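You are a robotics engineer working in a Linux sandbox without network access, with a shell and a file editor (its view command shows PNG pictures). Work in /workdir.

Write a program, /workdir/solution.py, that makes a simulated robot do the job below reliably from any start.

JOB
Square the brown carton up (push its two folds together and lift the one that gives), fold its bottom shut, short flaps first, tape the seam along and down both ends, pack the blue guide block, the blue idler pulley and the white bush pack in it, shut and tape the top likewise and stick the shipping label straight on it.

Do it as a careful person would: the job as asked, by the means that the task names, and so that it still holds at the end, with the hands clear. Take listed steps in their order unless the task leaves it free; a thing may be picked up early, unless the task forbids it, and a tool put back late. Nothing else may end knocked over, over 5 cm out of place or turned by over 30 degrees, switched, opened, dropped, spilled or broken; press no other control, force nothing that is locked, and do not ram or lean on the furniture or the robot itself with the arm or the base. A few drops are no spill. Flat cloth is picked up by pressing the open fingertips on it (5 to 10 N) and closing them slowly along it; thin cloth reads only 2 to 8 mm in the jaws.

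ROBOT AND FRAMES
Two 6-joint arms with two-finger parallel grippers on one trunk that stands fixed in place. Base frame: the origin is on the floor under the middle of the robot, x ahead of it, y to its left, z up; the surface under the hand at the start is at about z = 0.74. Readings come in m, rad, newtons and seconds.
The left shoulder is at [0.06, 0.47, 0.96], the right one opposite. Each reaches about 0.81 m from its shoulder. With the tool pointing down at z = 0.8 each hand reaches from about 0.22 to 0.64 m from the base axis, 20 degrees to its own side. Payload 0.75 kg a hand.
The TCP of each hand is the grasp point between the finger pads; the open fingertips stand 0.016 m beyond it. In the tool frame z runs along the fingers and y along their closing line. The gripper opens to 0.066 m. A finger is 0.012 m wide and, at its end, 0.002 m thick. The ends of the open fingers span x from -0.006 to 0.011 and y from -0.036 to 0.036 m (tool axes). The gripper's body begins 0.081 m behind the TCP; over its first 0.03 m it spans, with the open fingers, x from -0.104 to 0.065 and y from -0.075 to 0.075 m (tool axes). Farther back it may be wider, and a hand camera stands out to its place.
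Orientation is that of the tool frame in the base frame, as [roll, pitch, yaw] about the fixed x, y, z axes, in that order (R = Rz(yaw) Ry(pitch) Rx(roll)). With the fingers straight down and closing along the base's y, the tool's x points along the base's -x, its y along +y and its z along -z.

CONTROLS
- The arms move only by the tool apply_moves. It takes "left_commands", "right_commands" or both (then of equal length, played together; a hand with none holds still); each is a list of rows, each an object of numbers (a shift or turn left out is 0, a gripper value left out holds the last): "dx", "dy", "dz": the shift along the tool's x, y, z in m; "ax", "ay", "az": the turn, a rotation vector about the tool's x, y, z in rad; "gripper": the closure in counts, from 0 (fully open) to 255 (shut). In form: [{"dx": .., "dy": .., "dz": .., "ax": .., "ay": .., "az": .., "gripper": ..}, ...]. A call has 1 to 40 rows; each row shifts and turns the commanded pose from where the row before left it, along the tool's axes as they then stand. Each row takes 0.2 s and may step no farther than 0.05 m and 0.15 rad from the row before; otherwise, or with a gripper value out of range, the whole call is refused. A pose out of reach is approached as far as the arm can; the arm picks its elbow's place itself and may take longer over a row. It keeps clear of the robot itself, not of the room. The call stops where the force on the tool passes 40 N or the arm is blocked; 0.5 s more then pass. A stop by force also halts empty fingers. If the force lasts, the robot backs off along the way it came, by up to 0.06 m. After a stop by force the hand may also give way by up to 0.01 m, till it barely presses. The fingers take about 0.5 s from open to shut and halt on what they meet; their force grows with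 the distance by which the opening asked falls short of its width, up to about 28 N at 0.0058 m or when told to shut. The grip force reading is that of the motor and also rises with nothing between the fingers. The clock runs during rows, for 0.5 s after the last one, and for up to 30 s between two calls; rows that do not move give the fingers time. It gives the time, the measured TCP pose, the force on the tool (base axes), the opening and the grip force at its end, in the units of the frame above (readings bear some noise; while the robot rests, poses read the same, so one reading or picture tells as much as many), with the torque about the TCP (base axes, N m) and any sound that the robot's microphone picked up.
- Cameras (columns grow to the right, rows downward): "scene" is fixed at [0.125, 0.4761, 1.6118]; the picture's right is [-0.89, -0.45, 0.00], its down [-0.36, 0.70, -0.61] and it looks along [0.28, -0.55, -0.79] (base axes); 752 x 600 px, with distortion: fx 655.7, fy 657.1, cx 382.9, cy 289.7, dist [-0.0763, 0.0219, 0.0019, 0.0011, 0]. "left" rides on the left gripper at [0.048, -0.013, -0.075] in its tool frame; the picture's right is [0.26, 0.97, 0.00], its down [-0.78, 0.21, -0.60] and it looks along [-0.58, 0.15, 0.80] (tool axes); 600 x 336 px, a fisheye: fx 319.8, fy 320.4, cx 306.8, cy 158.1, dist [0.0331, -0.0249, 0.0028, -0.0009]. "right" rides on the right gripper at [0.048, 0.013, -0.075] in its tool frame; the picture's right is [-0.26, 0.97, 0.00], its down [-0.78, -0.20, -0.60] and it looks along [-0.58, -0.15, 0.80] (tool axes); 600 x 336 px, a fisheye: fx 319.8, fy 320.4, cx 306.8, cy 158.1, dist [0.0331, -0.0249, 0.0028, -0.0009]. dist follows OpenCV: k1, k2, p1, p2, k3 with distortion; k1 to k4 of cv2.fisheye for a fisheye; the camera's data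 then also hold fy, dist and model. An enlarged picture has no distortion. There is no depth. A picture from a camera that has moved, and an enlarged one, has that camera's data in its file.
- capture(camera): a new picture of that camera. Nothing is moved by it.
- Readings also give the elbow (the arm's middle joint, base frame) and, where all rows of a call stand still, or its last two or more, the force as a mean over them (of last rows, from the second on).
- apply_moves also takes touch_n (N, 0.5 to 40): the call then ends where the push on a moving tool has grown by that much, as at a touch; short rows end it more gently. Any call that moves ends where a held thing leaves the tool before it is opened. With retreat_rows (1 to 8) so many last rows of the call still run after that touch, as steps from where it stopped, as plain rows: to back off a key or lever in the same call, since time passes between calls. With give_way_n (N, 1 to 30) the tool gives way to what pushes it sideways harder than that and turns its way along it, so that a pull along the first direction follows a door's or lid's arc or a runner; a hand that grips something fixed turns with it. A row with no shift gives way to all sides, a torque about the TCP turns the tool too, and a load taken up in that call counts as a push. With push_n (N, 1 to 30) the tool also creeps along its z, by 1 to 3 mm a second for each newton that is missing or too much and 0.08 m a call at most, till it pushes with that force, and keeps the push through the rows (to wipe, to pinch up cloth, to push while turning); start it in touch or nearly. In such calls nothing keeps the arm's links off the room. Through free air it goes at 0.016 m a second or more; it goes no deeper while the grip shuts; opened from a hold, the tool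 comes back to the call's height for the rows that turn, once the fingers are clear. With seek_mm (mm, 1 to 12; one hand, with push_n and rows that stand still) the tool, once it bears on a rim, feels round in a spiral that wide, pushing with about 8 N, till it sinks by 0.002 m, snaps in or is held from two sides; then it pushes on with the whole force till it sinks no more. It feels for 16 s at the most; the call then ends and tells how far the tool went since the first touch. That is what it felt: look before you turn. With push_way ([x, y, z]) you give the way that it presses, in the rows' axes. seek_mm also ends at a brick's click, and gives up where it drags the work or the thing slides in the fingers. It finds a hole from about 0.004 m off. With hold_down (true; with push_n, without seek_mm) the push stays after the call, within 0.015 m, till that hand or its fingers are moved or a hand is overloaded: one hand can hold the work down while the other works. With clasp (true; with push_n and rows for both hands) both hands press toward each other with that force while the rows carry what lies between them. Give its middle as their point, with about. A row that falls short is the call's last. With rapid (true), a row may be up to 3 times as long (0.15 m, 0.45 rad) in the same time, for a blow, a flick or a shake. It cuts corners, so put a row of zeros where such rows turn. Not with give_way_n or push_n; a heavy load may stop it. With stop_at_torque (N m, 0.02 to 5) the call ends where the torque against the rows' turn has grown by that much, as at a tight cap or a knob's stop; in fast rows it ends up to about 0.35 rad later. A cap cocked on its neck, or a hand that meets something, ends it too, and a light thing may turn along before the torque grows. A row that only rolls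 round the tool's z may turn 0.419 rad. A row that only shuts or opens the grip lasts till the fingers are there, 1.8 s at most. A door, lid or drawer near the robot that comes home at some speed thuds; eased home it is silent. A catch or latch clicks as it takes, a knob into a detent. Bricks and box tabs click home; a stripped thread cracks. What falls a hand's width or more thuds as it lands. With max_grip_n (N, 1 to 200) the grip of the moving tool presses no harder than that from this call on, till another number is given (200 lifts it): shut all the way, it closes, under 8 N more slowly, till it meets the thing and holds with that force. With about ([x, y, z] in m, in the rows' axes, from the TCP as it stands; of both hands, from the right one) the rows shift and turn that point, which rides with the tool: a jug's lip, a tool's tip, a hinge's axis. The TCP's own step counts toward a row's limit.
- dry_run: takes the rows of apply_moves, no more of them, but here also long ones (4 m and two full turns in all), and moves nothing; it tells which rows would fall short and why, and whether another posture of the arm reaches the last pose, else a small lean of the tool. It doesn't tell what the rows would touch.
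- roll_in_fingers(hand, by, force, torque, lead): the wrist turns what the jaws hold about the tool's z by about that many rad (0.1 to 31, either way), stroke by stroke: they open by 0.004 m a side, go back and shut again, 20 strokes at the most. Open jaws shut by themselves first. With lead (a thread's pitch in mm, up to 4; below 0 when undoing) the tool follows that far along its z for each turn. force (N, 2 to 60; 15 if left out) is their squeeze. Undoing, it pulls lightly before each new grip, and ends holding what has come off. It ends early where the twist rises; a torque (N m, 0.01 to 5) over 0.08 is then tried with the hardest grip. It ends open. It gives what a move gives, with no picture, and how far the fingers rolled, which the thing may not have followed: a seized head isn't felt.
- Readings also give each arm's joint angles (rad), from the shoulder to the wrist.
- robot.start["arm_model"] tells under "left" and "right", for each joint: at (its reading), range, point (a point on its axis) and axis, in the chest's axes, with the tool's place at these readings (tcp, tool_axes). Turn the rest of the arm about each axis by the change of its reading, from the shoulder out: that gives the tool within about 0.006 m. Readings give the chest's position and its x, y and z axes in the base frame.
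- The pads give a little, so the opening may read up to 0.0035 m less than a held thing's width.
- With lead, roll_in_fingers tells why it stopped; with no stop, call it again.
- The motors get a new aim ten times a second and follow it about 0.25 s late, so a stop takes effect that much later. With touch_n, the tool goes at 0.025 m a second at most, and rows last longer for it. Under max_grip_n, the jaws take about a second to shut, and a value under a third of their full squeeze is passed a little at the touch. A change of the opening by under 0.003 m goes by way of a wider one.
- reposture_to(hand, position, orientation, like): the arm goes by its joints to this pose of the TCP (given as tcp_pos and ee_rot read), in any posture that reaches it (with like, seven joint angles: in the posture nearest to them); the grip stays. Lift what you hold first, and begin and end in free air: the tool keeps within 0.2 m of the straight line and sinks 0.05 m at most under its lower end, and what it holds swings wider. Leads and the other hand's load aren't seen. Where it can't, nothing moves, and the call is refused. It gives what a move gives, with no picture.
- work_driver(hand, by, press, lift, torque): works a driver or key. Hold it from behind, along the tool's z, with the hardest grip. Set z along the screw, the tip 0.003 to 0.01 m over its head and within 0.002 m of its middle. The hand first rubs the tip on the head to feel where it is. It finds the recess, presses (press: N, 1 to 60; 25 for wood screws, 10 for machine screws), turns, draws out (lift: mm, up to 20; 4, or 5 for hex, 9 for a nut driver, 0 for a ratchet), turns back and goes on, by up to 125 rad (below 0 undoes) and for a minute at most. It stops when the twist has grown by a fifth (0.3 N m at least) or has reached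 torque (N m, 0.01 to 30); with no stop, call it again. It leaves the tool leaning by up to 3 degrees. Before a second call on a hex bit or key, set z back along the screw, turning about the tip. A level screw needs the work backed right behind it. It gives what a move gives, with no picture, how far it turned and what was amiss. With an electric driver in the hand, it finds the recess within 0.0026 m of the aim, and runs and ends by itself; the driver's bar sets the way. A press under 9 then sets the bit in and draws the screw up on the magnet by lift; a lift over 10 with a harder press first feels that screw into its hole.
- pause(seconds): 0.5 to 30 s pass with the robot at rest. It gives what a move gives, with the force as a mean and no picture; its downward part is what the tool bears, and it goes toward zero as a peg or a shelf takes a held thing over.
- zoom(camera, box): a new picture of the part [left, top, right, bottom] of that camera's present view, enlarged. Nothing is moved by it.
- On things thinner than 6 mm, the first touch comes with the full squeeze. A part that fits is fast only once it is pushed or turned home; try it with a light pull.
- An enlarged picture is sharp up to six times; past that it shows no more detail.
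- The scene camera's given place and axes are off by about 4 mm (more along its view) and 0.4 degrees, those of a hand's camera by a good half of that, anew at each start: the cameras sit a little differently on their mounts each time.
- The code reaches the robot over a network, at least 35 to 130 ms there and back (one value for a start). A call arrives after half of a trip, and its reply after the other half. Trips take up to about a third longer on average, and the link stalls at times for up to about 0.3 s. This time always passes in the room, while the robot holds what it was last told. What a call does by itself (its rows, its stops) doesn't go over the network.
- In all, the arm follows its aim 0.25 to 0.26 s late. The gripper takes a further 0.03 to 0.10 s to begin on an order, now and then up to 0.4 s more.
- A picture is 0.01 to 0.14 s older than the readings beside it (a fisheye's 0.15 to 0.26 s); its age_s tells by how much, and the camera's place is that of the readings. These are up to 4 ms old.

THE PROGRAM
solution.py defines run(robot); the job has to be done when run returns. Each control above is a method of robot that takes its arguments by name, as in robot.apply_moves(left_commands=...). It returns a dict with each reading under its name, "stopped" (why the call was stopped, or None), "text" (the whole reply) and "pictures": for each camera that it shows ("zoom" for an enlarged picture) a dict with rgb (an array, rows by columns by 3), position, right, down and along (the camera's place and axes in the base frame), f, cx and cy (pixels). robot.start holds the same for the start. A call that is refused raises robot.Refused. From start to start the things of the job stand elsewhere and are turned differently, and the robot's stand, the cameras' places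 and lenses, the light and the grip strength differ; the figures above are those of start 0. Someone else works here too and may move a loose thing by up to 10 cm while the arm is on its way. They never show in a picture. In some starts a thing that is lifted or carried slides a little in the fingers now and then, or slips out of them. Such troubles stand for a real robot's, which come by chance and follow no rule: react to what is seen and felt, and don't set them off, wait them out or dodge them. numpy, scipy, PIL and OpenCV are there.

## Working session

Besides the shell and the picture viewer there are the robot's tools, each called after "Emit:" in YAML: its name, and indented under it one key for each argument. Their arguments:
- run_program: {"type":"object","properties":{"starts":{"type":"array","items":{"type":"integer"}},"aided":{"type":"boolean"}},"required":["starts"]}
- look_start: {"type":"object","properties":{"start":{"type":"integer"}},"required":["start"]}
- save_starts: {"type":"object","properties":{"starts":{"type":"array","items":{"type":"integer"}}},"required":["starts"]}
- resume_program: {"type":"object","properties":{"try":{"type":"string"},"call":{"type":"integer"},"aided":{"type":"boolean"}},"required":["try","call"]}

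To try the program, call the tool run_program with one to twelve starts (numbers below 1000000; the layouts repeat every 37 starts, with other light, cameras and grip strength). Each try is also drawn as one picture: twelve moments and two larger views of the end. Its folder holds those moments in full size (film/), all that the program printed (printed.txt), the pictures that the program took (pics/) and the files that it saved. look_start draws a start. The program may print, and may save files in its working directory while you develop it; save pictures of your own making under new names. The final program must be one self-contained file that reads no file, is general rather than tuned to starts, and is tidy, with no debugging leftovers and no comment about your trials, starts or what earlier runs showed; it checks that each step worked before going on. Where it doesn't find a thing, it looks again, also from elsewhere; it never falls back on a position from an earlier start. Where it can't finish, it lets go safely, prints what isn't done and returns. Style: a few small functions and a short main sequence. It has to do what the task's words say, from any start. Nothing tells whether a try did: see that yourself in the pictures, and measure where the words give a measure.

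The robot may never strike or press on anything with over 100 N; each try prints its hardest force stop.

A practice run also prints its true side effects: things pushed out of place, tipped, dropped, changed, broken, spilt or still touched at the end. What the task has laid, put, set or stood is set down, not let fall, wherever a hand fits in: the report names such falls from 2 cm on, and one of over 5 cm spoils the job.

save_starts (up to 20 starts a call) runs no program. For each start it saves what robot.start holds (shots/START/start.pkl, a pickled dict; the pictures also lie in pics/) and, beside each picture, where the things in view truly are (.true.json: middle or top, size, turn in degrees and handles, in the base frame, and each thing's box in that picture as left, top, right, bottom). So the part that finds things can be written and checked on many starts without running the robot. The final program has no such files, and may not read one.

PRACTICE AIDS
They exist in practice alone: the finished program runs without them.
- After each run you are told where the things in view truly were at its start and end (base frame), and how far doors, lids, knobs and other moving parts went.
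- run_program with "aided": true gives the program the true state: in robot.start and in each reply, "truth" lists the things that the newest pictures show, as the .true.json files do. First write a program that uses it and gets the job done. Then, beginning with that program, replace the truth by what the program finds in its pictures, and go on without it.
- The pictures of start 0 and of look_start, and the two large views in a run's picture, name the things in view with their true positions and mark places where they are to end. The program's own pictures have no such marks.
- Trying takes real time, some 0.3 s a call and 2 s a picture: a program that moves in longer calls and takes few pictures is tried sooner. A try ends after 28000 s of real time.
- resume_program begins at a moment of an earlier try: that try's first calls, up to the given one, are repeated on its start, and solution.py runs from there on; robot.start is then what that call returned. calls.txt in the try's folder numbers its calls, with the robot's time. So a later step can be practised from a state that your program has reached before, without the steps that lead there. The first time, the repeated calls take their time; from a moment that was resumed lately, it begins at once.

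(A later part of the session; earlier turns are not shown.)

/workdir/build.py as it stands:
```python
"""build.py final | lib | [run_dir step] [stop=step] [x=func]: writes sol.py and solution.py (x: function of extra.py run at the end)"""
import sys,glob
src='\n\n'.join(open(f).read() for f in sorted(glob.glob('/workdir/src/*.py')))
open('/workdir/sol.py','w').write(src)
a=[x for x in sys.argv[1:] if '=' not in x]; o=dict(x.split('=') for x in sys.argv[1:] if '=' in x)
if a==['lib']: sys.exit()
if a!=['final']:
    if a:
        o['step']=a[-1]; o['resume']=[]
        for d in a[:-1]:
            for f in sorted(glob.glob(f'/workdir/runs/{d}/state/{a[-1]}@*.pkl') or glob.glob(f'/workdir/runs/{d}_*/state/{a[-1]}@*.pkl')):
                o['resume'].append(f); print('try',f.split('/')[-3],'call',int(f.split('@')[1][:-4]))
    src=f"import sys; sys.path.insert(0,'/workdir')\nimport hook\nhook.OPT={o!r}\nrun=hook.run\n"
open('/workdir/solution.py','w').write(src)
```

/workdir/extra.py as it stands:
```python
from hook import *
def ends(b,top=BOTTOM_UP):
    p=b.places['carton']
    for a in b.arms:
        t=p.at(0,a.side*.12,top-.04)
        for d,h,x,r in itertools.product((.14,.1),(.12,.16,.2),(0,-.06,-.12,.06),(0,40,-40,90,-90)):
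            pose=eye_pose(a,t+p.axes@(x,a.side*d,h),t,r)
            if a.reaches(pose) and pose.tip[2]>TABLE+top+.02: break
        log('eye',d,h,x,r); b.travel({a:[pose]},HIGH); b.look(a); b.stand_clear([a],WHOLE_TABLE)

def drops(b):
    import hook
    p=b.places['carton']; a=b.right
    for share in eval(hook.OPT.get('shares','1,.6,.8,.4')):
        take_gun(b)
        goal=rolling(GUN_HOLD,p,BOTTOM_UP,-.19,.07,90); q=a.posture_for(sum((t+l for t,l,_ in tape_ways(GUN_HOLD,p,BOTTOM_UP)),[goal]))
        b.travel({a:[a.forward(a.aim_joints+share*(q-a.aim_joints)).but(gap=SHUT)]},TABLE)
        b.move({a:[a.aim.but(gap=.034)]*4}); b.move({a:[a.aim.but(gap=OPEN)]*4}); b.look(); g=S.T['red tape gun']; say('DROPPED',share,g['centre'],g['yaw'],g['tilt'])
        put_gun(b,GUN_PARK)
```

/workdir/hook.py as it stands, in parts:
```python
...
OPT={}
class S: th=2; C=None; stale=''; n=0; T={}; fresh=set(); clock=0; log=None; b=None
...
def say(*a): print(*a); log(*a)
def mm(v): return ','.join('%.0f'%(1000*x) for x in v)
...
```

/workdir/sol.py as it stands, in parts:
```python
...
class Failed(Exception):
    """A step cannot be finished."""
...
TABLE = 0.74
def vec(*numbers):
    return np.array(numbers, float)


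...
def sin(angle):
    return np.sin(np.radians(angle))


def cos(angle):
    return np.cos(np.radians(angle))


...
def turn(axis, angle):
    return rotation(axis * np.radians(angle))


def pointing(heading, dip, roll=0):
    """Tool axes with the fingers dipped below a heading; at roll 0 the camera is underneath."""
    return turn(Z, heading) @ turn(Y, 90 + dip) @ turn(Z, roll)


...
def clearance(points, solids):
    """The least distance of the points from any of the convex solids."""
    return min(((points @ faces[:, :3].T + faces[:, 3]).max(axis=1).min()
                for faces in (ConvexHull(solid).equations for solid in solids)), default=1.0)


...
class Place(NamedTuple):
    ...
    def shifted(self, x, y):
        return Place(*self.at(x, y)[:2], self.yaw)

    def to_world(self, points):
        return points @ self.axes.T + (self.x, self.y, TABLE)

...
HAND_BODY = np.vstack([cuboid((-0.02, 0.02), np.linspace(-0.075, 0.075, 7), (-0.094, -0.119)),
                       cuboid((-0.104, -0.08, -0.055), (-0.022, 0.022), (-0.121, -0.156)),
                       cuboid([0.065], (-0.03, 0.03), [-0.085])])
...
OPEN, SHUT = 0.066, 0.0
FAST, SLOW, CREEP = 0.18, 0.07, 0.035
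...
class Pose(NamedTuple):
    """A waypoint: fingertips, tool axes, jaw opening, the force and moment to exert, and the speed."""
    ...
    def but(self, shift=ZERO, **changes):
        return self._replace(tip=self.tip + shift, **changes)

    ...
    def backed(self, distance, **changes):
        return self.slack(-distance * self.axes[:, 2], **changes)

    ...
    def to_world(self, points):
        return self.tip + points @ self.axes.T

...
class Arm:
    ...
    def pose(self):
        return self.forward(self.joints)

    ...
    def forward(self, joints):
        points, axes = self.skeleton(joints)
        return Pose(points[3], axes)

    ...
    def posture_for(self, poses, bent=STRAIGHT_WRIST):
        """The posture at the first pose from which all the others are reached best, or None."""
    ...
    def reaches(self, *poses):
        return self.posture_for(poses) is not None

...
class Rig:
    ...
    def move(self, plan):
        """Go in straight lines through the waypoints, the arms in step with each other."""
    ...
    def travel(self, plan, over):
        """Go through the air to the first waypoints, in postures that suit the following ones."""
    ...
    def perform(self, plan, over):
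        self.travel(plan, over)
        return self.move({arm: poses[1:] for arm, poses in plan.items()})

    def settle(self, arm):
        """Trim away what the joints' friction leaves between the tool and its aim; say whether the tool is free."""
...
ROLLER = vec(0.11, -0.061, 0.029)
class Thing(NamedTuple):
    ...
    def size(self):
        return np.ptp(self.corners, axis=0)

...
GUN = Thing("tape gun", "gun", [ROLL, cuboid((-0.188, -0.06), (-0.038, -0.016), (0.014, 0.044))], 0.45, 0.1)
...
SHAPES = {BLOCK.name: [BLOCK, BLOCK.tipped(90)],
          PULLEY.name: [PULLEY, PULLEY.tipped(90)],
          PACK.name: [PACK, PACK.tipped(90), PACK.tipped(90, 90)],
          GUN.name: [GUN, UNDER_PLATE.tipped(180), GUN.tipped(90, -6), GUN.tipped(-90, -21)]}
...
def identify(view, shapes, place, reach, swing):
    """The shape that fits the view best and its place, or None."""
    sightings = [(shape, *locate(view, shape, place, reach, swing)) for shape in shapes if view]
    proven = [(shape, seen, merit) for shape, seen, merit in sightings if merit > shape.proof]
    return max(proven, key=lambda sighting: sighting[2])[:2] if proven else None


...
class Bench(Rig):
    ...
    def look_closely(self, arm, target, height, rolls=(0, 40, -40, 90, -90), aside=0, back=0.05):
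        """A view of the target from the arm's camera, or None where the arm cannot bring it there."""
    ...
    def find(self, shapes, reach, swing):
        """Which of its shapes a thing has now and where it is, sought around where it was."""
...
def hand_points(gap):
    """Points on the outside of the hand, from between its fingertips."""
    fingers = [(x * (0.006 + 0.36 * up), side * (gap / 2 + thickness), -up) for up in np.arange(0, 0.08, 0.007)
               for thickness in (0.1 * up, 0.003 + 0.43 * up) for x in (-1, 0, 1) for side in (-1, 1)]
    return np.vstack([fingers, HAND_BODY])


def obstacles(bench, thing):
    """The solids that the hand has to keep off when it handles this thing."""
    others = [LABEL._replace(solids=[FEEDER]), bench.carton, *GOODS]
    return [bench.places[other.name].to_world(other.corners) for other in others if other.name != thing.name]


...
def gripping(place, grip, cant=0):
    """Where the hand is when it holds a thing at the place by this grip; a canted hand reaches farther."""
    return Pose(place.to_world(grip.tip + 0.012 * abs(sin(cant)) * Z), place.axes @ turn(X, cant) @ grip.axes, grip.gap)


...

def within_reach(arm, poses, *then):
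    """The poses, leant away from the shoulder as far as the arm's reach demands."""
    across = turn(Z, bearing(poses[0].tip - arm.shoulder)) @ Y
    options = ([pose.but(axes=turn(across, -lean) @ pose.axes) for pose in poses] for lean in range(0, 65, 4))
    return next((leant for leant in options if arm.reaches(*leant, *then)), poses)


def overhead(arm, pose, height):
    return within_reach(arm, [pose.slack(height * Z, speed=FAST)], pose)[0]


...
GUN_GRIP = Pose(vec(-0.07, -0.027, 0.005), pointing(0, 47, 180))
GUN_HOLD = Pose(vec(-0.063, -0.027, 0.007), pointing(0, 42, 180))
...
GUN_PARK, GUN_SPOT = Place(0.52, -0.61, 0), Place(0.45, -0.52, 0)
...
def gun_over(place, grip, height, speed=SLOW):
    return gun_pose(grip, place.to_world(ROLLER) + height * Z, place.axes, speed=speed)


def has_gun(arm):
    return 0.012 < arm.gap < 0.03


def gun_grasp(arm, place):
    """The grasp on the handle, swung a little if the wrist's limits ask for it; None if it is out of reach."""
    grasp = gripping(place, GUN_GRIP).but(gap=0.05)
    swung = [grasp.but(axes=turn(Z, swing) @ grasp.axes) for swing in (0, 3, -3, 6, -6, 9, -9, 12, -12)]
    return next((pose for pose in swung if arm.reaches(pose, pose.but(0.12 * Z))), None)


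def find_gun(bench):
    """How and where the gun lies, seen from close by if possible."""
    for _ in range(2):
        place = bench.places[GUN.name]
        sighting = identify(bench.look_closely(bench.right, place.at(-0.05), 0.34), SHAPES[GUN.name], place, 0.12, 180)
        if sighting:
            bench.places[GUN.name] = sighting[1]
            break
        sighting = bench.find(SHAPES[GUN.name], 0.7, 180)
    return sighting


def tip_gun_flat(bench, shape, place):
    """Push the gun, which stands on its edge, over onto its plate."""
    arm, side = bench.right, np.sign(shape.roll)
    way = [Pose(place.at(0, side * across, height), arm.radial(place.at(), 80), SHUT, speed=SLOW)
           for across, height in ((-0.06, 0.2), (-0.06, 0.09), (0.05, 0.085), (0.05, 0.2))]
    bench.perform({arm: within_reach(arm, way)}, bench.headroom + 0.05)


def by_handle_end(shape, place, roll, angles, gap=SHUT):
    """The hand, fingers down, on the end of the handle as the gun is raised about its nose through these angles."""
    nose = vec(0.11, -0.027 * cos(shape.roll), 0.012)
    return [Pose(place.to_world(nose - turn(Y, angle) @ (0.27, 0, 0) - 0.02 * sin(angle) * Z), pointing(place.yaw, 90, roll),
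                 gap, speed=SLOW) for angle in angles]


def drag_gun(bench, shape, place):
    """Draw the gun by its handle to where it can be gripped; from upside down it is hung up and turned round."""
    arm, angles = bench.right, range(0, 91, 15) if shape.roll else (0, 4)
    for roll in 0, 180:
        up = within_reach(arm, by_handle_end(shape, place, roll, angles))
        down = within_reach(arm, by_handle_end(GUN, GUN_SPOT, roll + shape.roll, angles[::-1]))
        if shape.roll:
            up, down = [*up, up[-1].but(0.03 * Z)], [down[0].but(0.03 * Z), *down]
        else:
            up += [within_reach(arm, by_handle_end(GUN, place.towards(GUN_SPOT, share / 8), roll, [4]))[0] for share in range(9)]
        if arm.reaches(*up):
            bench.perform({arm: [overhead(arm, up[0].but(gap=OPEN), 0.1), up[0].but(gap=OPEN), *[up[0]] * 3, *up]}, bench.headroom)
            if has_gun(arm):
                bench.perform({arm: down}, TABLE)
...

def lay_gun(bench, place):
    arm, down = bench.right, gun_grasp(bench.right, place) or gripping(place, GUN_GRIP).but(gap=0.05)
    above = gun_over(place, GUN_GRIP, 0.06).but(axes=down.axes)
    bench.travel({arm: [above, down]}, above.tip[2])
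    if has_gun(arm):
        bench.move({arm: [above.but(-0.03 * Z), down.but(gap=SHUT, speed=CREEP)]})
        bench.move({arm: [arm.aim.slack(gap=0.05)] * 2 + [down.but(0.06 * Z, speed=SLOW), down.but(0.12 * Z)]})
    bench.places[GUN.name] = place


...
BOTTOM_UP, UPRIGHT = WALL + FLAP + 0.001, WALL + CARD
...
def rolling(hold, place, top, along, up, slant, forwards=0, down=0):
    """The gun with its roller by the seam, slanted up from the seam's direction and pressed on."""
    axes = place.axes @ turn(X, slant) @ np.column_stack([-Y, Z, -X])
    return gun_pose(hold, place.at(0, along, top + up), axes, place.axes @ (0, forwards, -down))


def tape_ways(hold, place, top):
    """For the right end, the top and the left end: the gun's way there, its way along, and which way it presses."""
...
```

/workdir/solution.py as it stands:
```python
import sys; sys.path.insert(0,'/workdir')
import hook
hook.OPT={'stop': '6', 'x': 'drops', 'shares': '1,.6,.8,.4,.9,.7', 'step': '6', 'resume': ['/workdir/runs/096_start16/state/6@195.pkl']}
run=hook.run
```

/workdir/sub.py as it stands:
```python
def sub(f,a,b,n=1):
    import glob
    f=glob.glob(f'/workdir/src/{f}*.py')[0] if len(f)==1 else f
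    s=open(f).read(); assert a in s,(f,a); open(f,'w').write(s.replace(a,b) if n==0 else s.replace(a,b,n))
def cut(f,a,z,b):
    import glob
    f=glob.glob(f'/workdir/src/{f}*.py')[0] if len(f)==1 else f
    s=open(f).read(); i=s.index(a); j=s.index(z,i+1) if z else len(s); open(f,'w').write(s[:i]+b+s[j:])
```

View /workdir/tmp/a.png

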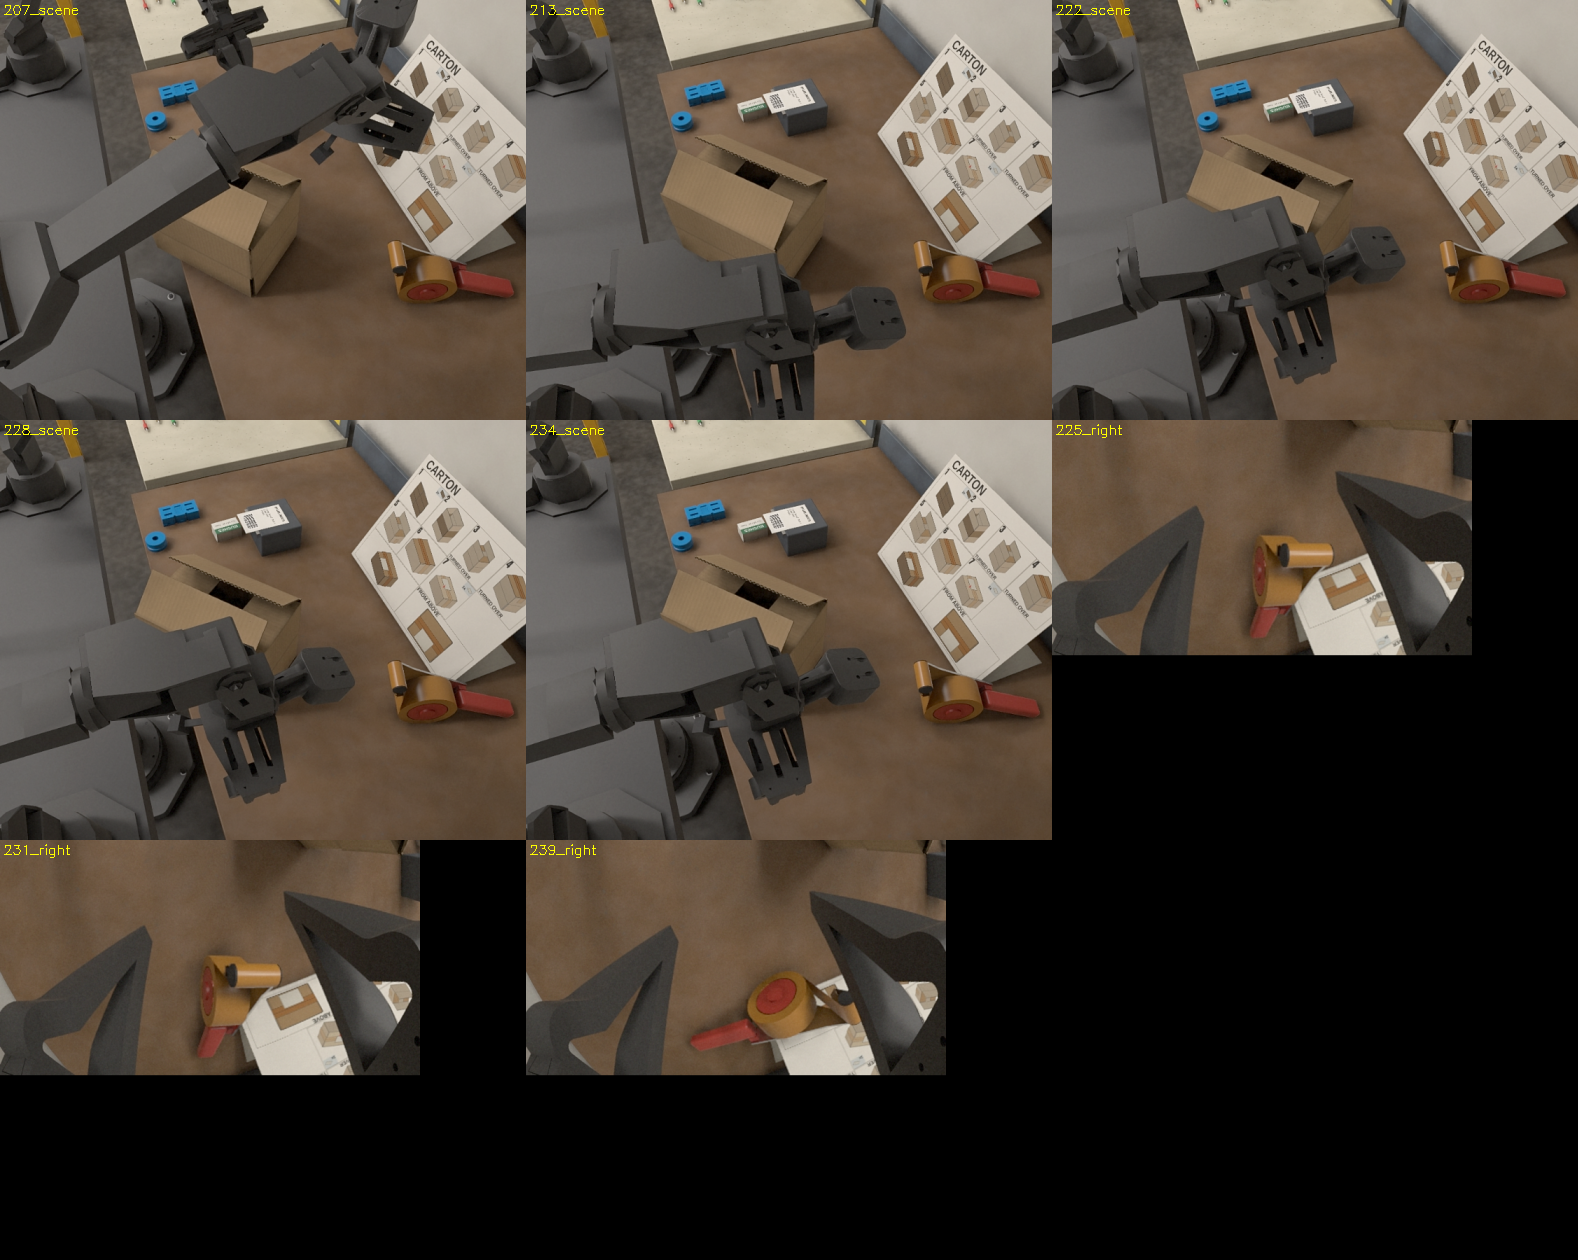

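```bash
cd /workdir; for f in runs/0[6-9]*/log.txt; do awk -v r=${f:5:11} '/left the tool|thud/{w=$4; k=($0~/thud/?"thud":"slip"); getline; while($0!~/^\[/ && getline>0); match($0,/\| [lr] [-0-9,]+[^|]*\|\|/); print r,k,w,$1,substr($0,RSTART,20)}' $f; done | grep -v drops | cut -c1-90 | paste - - | column -t | cut -c1-200
```

```text
bash: column: command not found
```

```bash
cd /workdir; for f in runs/0[6-9]*/log.txt; do awk -v r=${f:5:11} '/left the tool|thud/{w=$4; k=($0~/thud/?"thud":"slip"); getline; while($0!~/^\[/ && getline>0); match($0,/\| [lr] [-0-9,]+[^|]*\|\|/); print r,k,w,$1,substr($0,RSTART,18)}' $f; done | grep -v drops | sed 's/start//' | cut -c1-90
```

```text
068_13 thud lay_gun<tape_seam [214] | r 451,-635,848 e
068_13 slip lay_gun<tape_seam [215] | r 451,-636,844 e
071_13 slip take_gun<tape_seam [176] | r 457,-636,834 e
072_13 slip take_gun<tape_seam [176] | r 457,-637,847 e
072_13 slip lay_gun<tape_seam [227] | r 447,-637,823 e
079_13 thud stow<pack [337] | l 416,117,970 e 
087_2/ slip run_tape<tape_seam [165] | l 341,-114,937 e
089_0/ thud stow<pack [269] | l 452,154,981 e 
089_29 thud set_aside<make_room [111] | l 578,219,795 e 
093_5/ thud lay_gun<put_gun [445] | r 562,-533,926 e
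094_22 slip pick<clear_goods [122] | l 243,-149,855 e
096_29 slip pick<clear_goods [118] | l 476,37,867 e 0
096_34 slip lay_gun<put_gun [282] | r 592,-431,1011 
```

```bash
cd /workdir; python3 - <<'E'
from sub import *
cut('e','def find_gun','def lay_gun','''def find_gun(bench):
    """How and where the gun lies, seen from close by if possible."""
    def close_by(shapes):
        place = bench.places[GUN.name]
        return identify(bench.look_closely(bench.right, place.at(-0.05), 0.34), shapes, place, 0.04, 20)

    sighting = close_by([GUN._replace(proof=0.65)])
    if not sighting:
        sighting = bench.find(SHAPES[GUN.name], 0.7, 180)
        sighting = close_by(SHAPES[GUN.name]) or sighting
    bench.places[GUN.name] = sighting[1]
    return sighting


def by_roll(shape, place):
    """Ways up and down that take a gun on its edge by the roll and lay it over onto its plate."""
    side = np.sign(shape.roll)
    for lean, yaw in itertools.product((0, 20, -20, 40, -40), (0, 180)):
        grip = Pose(vec(0, -0.004 * side, 0.054), pointing(yaw, 90 + lean)).backed(0.024)
        over = turn(X, -42 * side)
        up = gripping(place, grip)
        down = gripping(GUN_SPOT.shifted(0, -0.06 * side), Pose(over @ grip.tip + 0.019 * Z, over @ grip.axes))
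        yield [up, up.but(0.05 * Z)], [down.but(0.06 * Z), down]


def by_handle(shape, place):
    """Ways that hang the gun up by the end of its handle and lay it down again, nose first, plate underneath."""
    def at(place, side, yaw, lean, angle):
        return Pose(place.at(0.11, -0.027 * side, 0.012) - place.axes @ turn(Y, angle) @ (0.275 - 0.015 * sin(angle), 0, 0),
                    pointing(place.yaw + yaw, 90 + lean))

    for lean, yaw, turned in itertools.product((0, 20, -20, 40, -40), (0, 180), (20, -20)):
        up, spot = at(place, cos(shape.roll), yaw, lean, 0), GUN_SPOT._replace(yaw=turned)
        down = [at(spot, 1, yaw + shape.roll, -20 * cos(yaw + shape.roll), angle) for angle in range(75, -1, -15)]
        yield [up, up.but(0.08 * Z)], [down[0].but(0.06 * Z), *down]


def by_roller(shape, place):
    """Ways that draw the gun by its roller past the front of the robot, so that its handle comes within reach."""
    for yaw in range(0, 360, 30):
        up = Pose(place.at(ROLLER[0], ROLLER[1] * cos(shape.roll), 0.025), pointing(yaw, 90))
        down = up._replace(tip=GUN_SPOT.at(-0.1, 0, 0.028))
        yield [up, up.but(0.006 * Z)], [down]


def fetch_gun(bench, shape, place):
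    """Bring a gun that lies awkwardly to where it can be gripped for use."""
    def merit(ways):
        room = clearance(ways[0][0].to_world(hand_points(OPEN)), obstacles(bench, GUN))
        return all(arm.reaches(*way) for way in ways), min(room, 0.005)

    arm, kinds = bench.right, [by_roll] if abs(shape.roll) == 90 else [by_handle, by_roller]
    up, down = max(((within_reach(arm, up, most=lean), down) for kind in kinds for lean in (0, 30)
                    for up, down in kind(shape, place)), key=merit)
    grasp = up[0].but(gap=OPEN, speed=SLOW)
    bench.perform({arm: [overhead(arm, grasp.backed(0.06), 0.08), grasp.backed(0.06)]}, bench.headroom)
    bench.settle(arm)
    bench.move({arm: [grasp, *(pose.but(gap=SHUT, speed=SLOW) for pose in [grasp] * 3 + up)]})
    if arm.gap > 0.012:
        bench.perform({arm: [pose.but(speed=SLOW) for pose in down]}, down[0].tip[2])
    away = arm.aim.backed(0.06, gap=OPEN)
    bench.move({arm: [arm.aim.but(gap=OPEN)] * 2 + [away, overhead(arm, away, 0.08)]})
    bench.places[GUN.name] = GUN_SPOT


def take_gun(bench):
    arm = bench.right
    for _ in range(9):
        shape, place = find_gun(bench)
        grasp = gun_grasp(arm, place)
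        if shape.roll or not grasp or abs(place.yaw) > 50 or clearance(grasp.to_world(HAND_BODY), obstacles(bench, GUN)) < 0.01:
            fetch_gun(bench, shape, place)
            continue
        bench.perform({arm: [grasp.but(0.12 * Z), grasp.but(0.05 * Z), grasp.but(speed=SLOW)]}, bench.headroom)
        bench.move({arm: [grasp.but(gap=SHUT)] * 4 + [gun_over(place, GUN_GRIP, 0.06).but(axes=grasp.axes)]})
        if has_gun(arm):
            return
        bench.move({arm: [grasp.but(0.12 * Z)]})
    raise Failed("the tape gun cannot be picked up")


''')
sub('d','def within_reach(arm, poses, *then):','def within_reach(arm, poses, *then, most=64):')
sub('d','range(0, 65, 4)','range(0, most + 1, 4)')
cut('extra.py','def drops',None,'''def drops(b):
    import hook,sol
    a=b.right; _f=sol.fetch_gun
    def f(b,s,p):
        g=S.T['red tape gun']; say('  FETCH',S.n,s.roll,mm(p[:2]),round(p.yaw),'true',g['yaw'],g['tilt']); _f(b,s,p)
    sol.fetch_gun=f; top=UPRIGHT if b.carton.size[2]<.18 else BOTTOM_UP
    for share in eval(hook.OPT.get('shares','1,.6,.8,.4')):
        take_gun(b); p=b.places['carton']
        goal=rolling(GUN_HOLD,p,top,-.19,.07,90); q=a.posture_for(sum((t+l for t,l,_ in tape_ways(GUN_HOLD,p,top)),[goal]))
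        b.travel({a:[a.forward(a.aim_joints+share*(q-a.aim_joints)).but(gap=SHUT,push=4*Z)]},TABLE)
        b.move({a:[a.aim.but(gap=.034)]*4}); b.move({a:[a.aim.but(gap=OPEN)]*4}); say('DROPPED',share)
        take_gun(b); lay_gun(b,GUN_PARK)
''')
E
python3 build.py 096_start16 6 stop=6 x=drops shares=1,.6,.8,.4,.9,.7,.5,.3
```

```text
try 096_start16 call 195
```

Emit:
resume_program:
  try: "096_start16"
  call: 195
  aided: true

```text
start 16: the program ran to its end; ended at 517 s after 35 calls; force stops 0; side effects: none; picture: runs/099_start16/film.png
truly, at the start (base frame, m): brown carton middle [0.47, -0.065, 0.742], turned -90.0 degrees; blue guide block middle [0.395, 0.125, 0.754], turned -87.0 degrees; brown carton inside top [0.425, -0.065, 0.828], turned -90.0 degrees; blue idler pulley middle [0.314, 0.251, 0.753], turned 6.0 degrees; white bush pack middle [0.502, 0.228, 0.755], turned -177.0 degrees; shipping label middle [0.585, 0.17, 0.815], turned -90.0 degrees; label feeder middle [0.611, 0.17, 0.777], turned -90.0 degrees; brown carton left bottom flap middle [0.38, -0.03, 0.749], turned to 0.0 degrees (shut 90.0, open 0.0); brown carton front bottom flap middle [0.376, -0.065, 0.742], turned to 0.0 degrees (shut 90.0, open 0.0); brown carton back bottom flap middle [0.376, -0.235, 0.752], turned to 0.0 degrees (shut 90.0, open 0.0); brown carton left wall middle [0.47, -0.03, 0.749], turned to 2.0 degrees (shut 90.0, open 0.0); brown carton right bottom flap middle [0.38, -0.27, 0.745], turned to -0.0 degrees (shut 90.0, open 0.0); brown carton back wall middle [0.47, -0.235, 0.752], turned to 178.0 degrees (shut 90.0, open 0.0); brown carton right wall middle [0.47, -0.27, 0.745], turned to 2.0 degrees (shut 90.0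, open 0.0); brown carton left top flap middle [0.56, -0.03, 0.749], turned to 0.0 degrees (shut 90.0, open 0.0); brown carton front top flap middle [0.564, -0.065, 0.742], turned to 0.0 degrees (shut 90.0, open 0.0)
truly, at the end (base frame, m): brown carton middle [0.317, -0.208, 0.876], turned -49.0 degrees; blue guide block middle [0.397, 0.342, 0.754], turned -90.0 degrees; brown carton inside top [0.383, -0.151, 0.921], turned -49.0 degrees; blue idler pulley middle [0.314, 0.251, 0.753], turned 6.0 degrees; white bush pack middle [0.502, 0.228, 0.755], turned -177.0 degrees; shipping label middle [0.585, 0.17, 0.815], turned -90.0 degrees; brown carton right wall middle [0.465, -0.246, 0.876], turned to 87.8 degrees (shut 90.0, open 0.0); brown carton right bottom flap middle [0.438, -0.213, 0.919], turned to 96.2 degrees (shut 90.0, open 0.0); brown carton right top flap middle [0.465, -0.246, 0.787], turned to -0.0 degrees (shut 90.0, open 0.0); red tape gun middle [0.743, -0.366, 0.769], turned 119.0 degrees; brown carton back bottom flap middle [0.428, -0.122, 0.954], turned to 51.9 degrees (shut 90.0, open 0.0); brown carton front bottom flap middle [0.343, -0.186, 0.954], turned to 51.9 degrees (shut 90.0, open 0.0); brown carton back wall middle [0.453, -0.1, 0.876], turned to 92.2 degrees (shut 90.0, open 0.0); brown carton front top flap middle [0.318, -0.208, 0.783], turned to 0.5 degrees (shut 90.0, open 0.0); brown carton back top flap middle [0.452, -0.101, 0.783], turned to 1.8 degrees (shut 90.0, open 0.0); brown carton left bottom flap middle [0.333, -0.095, 0.922], turned to 91.6 degrees (shut 90.0, open 0.0)
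truly, parts that move: brown carton left bottom flap turns from 90 (shut) to 0 (open) degrees: 0 at the start, 0 to 91.6 on the way, 91.6 at the end; brown carton front bottom flap turns from 90 (shut) to 0 (open) degrees: 0 at the start, 0 to 51.9 on the way, 51.9 at the end; brown carton back bottom flap turns from 90 (shut) to 0 (open) degrees: 0 at the start, 0 to 51.9 on the way, 51.9 at the end; brown carton left wall turns from 90 (shut) to 0 (open) degrees: 2 at the start, 2 to 87.8 on the way, 87.8 at the end; brown carton right bottom flap turns from 90 (shut) to 0 (open) degrees: -0 at the start, -0 to 96.2 on the way, 96.2 at the end; brown carton back wall turns from 90 (shut) to 0 (open) degrees: 178 at the start, 92.2 to 178 on the way, 92.2 at the end; brown carton right wall turns from 90 (shut) to 0 (open) degrees: 2 at the start, 2 to 87.8 on the way, 87.8 at the end; brown carton left top flap turns from 90 (shut) to 0 (open) degrees: 0 at the start, 0 to 0 on the way, 0 at the end
DROPPED 1
  FETCH 214 0 711,-360 130 true 130.0 0
  FETCH 230 0 716,-339 119 true 119.0 0
FAILED step 6 call 230 516s: the right hand cannot work at [ 0.819 -0.47   0.812] C 385,-154,876 y41 up-90 p-0 w88 bb51 bt1 fb51 lb91 rb96
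```

```bash
cd /workdir && ls && wc -l src/*.py && cat build.py && ls runs | tail -20
```

```text
__pycache__
build.py
dev.py
extra.py
fake.py
hook.py
kin.py
lg.sh
mock.py
mont.py
offline.py
pics
q.py
runs
shots
sol.py
solution.py
sq.sh
src
start0
sub.py
tl.sh
tmp
truth.py
v.sh
  480 src/a_core.py
  202 src/b_vision.py
  207 src/c_bench.py
  159 src/d_goods.py
  137 src/e_gun.py
  164 src/f_erect.py
   93 src/g_flaps.py
  126 src/h_tape.py
   83 src/i_pack.py
   77 src/j_label.py
   42 src/z_main.py
 1770 total
"""build.py final | lib | [run_dir step] [stop=step] [x=func]: writes sol.py and solution.py (x: function of extra.py run at the end)"""
import sys,glob
src='\n\n'.join(open(f).read() for f in sorted(glob.glob('/workdir/src/*.py')))
open('/workdir/sol.py','w').write(src)
a=[x for x in sys.argv[1:] if '=' not in x]; o=dict(x.split('=') for x in sys.argv[1:] if '=' in x)
if a==['lib']: sys.exit()
if a!=['final']:
    if a:
        o['step']=a[-1]; o['resume']=[]
        for d in a[:-1]:
            for f in sorted(glob.glob(f'/workdir/runs/{d}/state/{a[-1]}@*.pkl') or glob.glob(f'/workdir/runs/{d}_*/state/{a[-1]}@*.pkl')):
                o['resume'].append(f); print('try',f.split('/')[-3],'call',int(f.split('@')[1][:-4]))
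    src=f"import sys; sys.path.insert(0,'/workdir')\nimport hook\nhook.OPT={o!r}\nrun=hook.run\n"
open('/workdir/solution.py','w').write(src)
093_start5
094_start22
094_start29
094_start3
094_start4
095_start22
095_start29
095_start3
095_start6
096_start12
096_start15
096_start16
096_start22
096_start25
096_start29
096_start30
096_start34
097_start25
098_start16
099_start16
```

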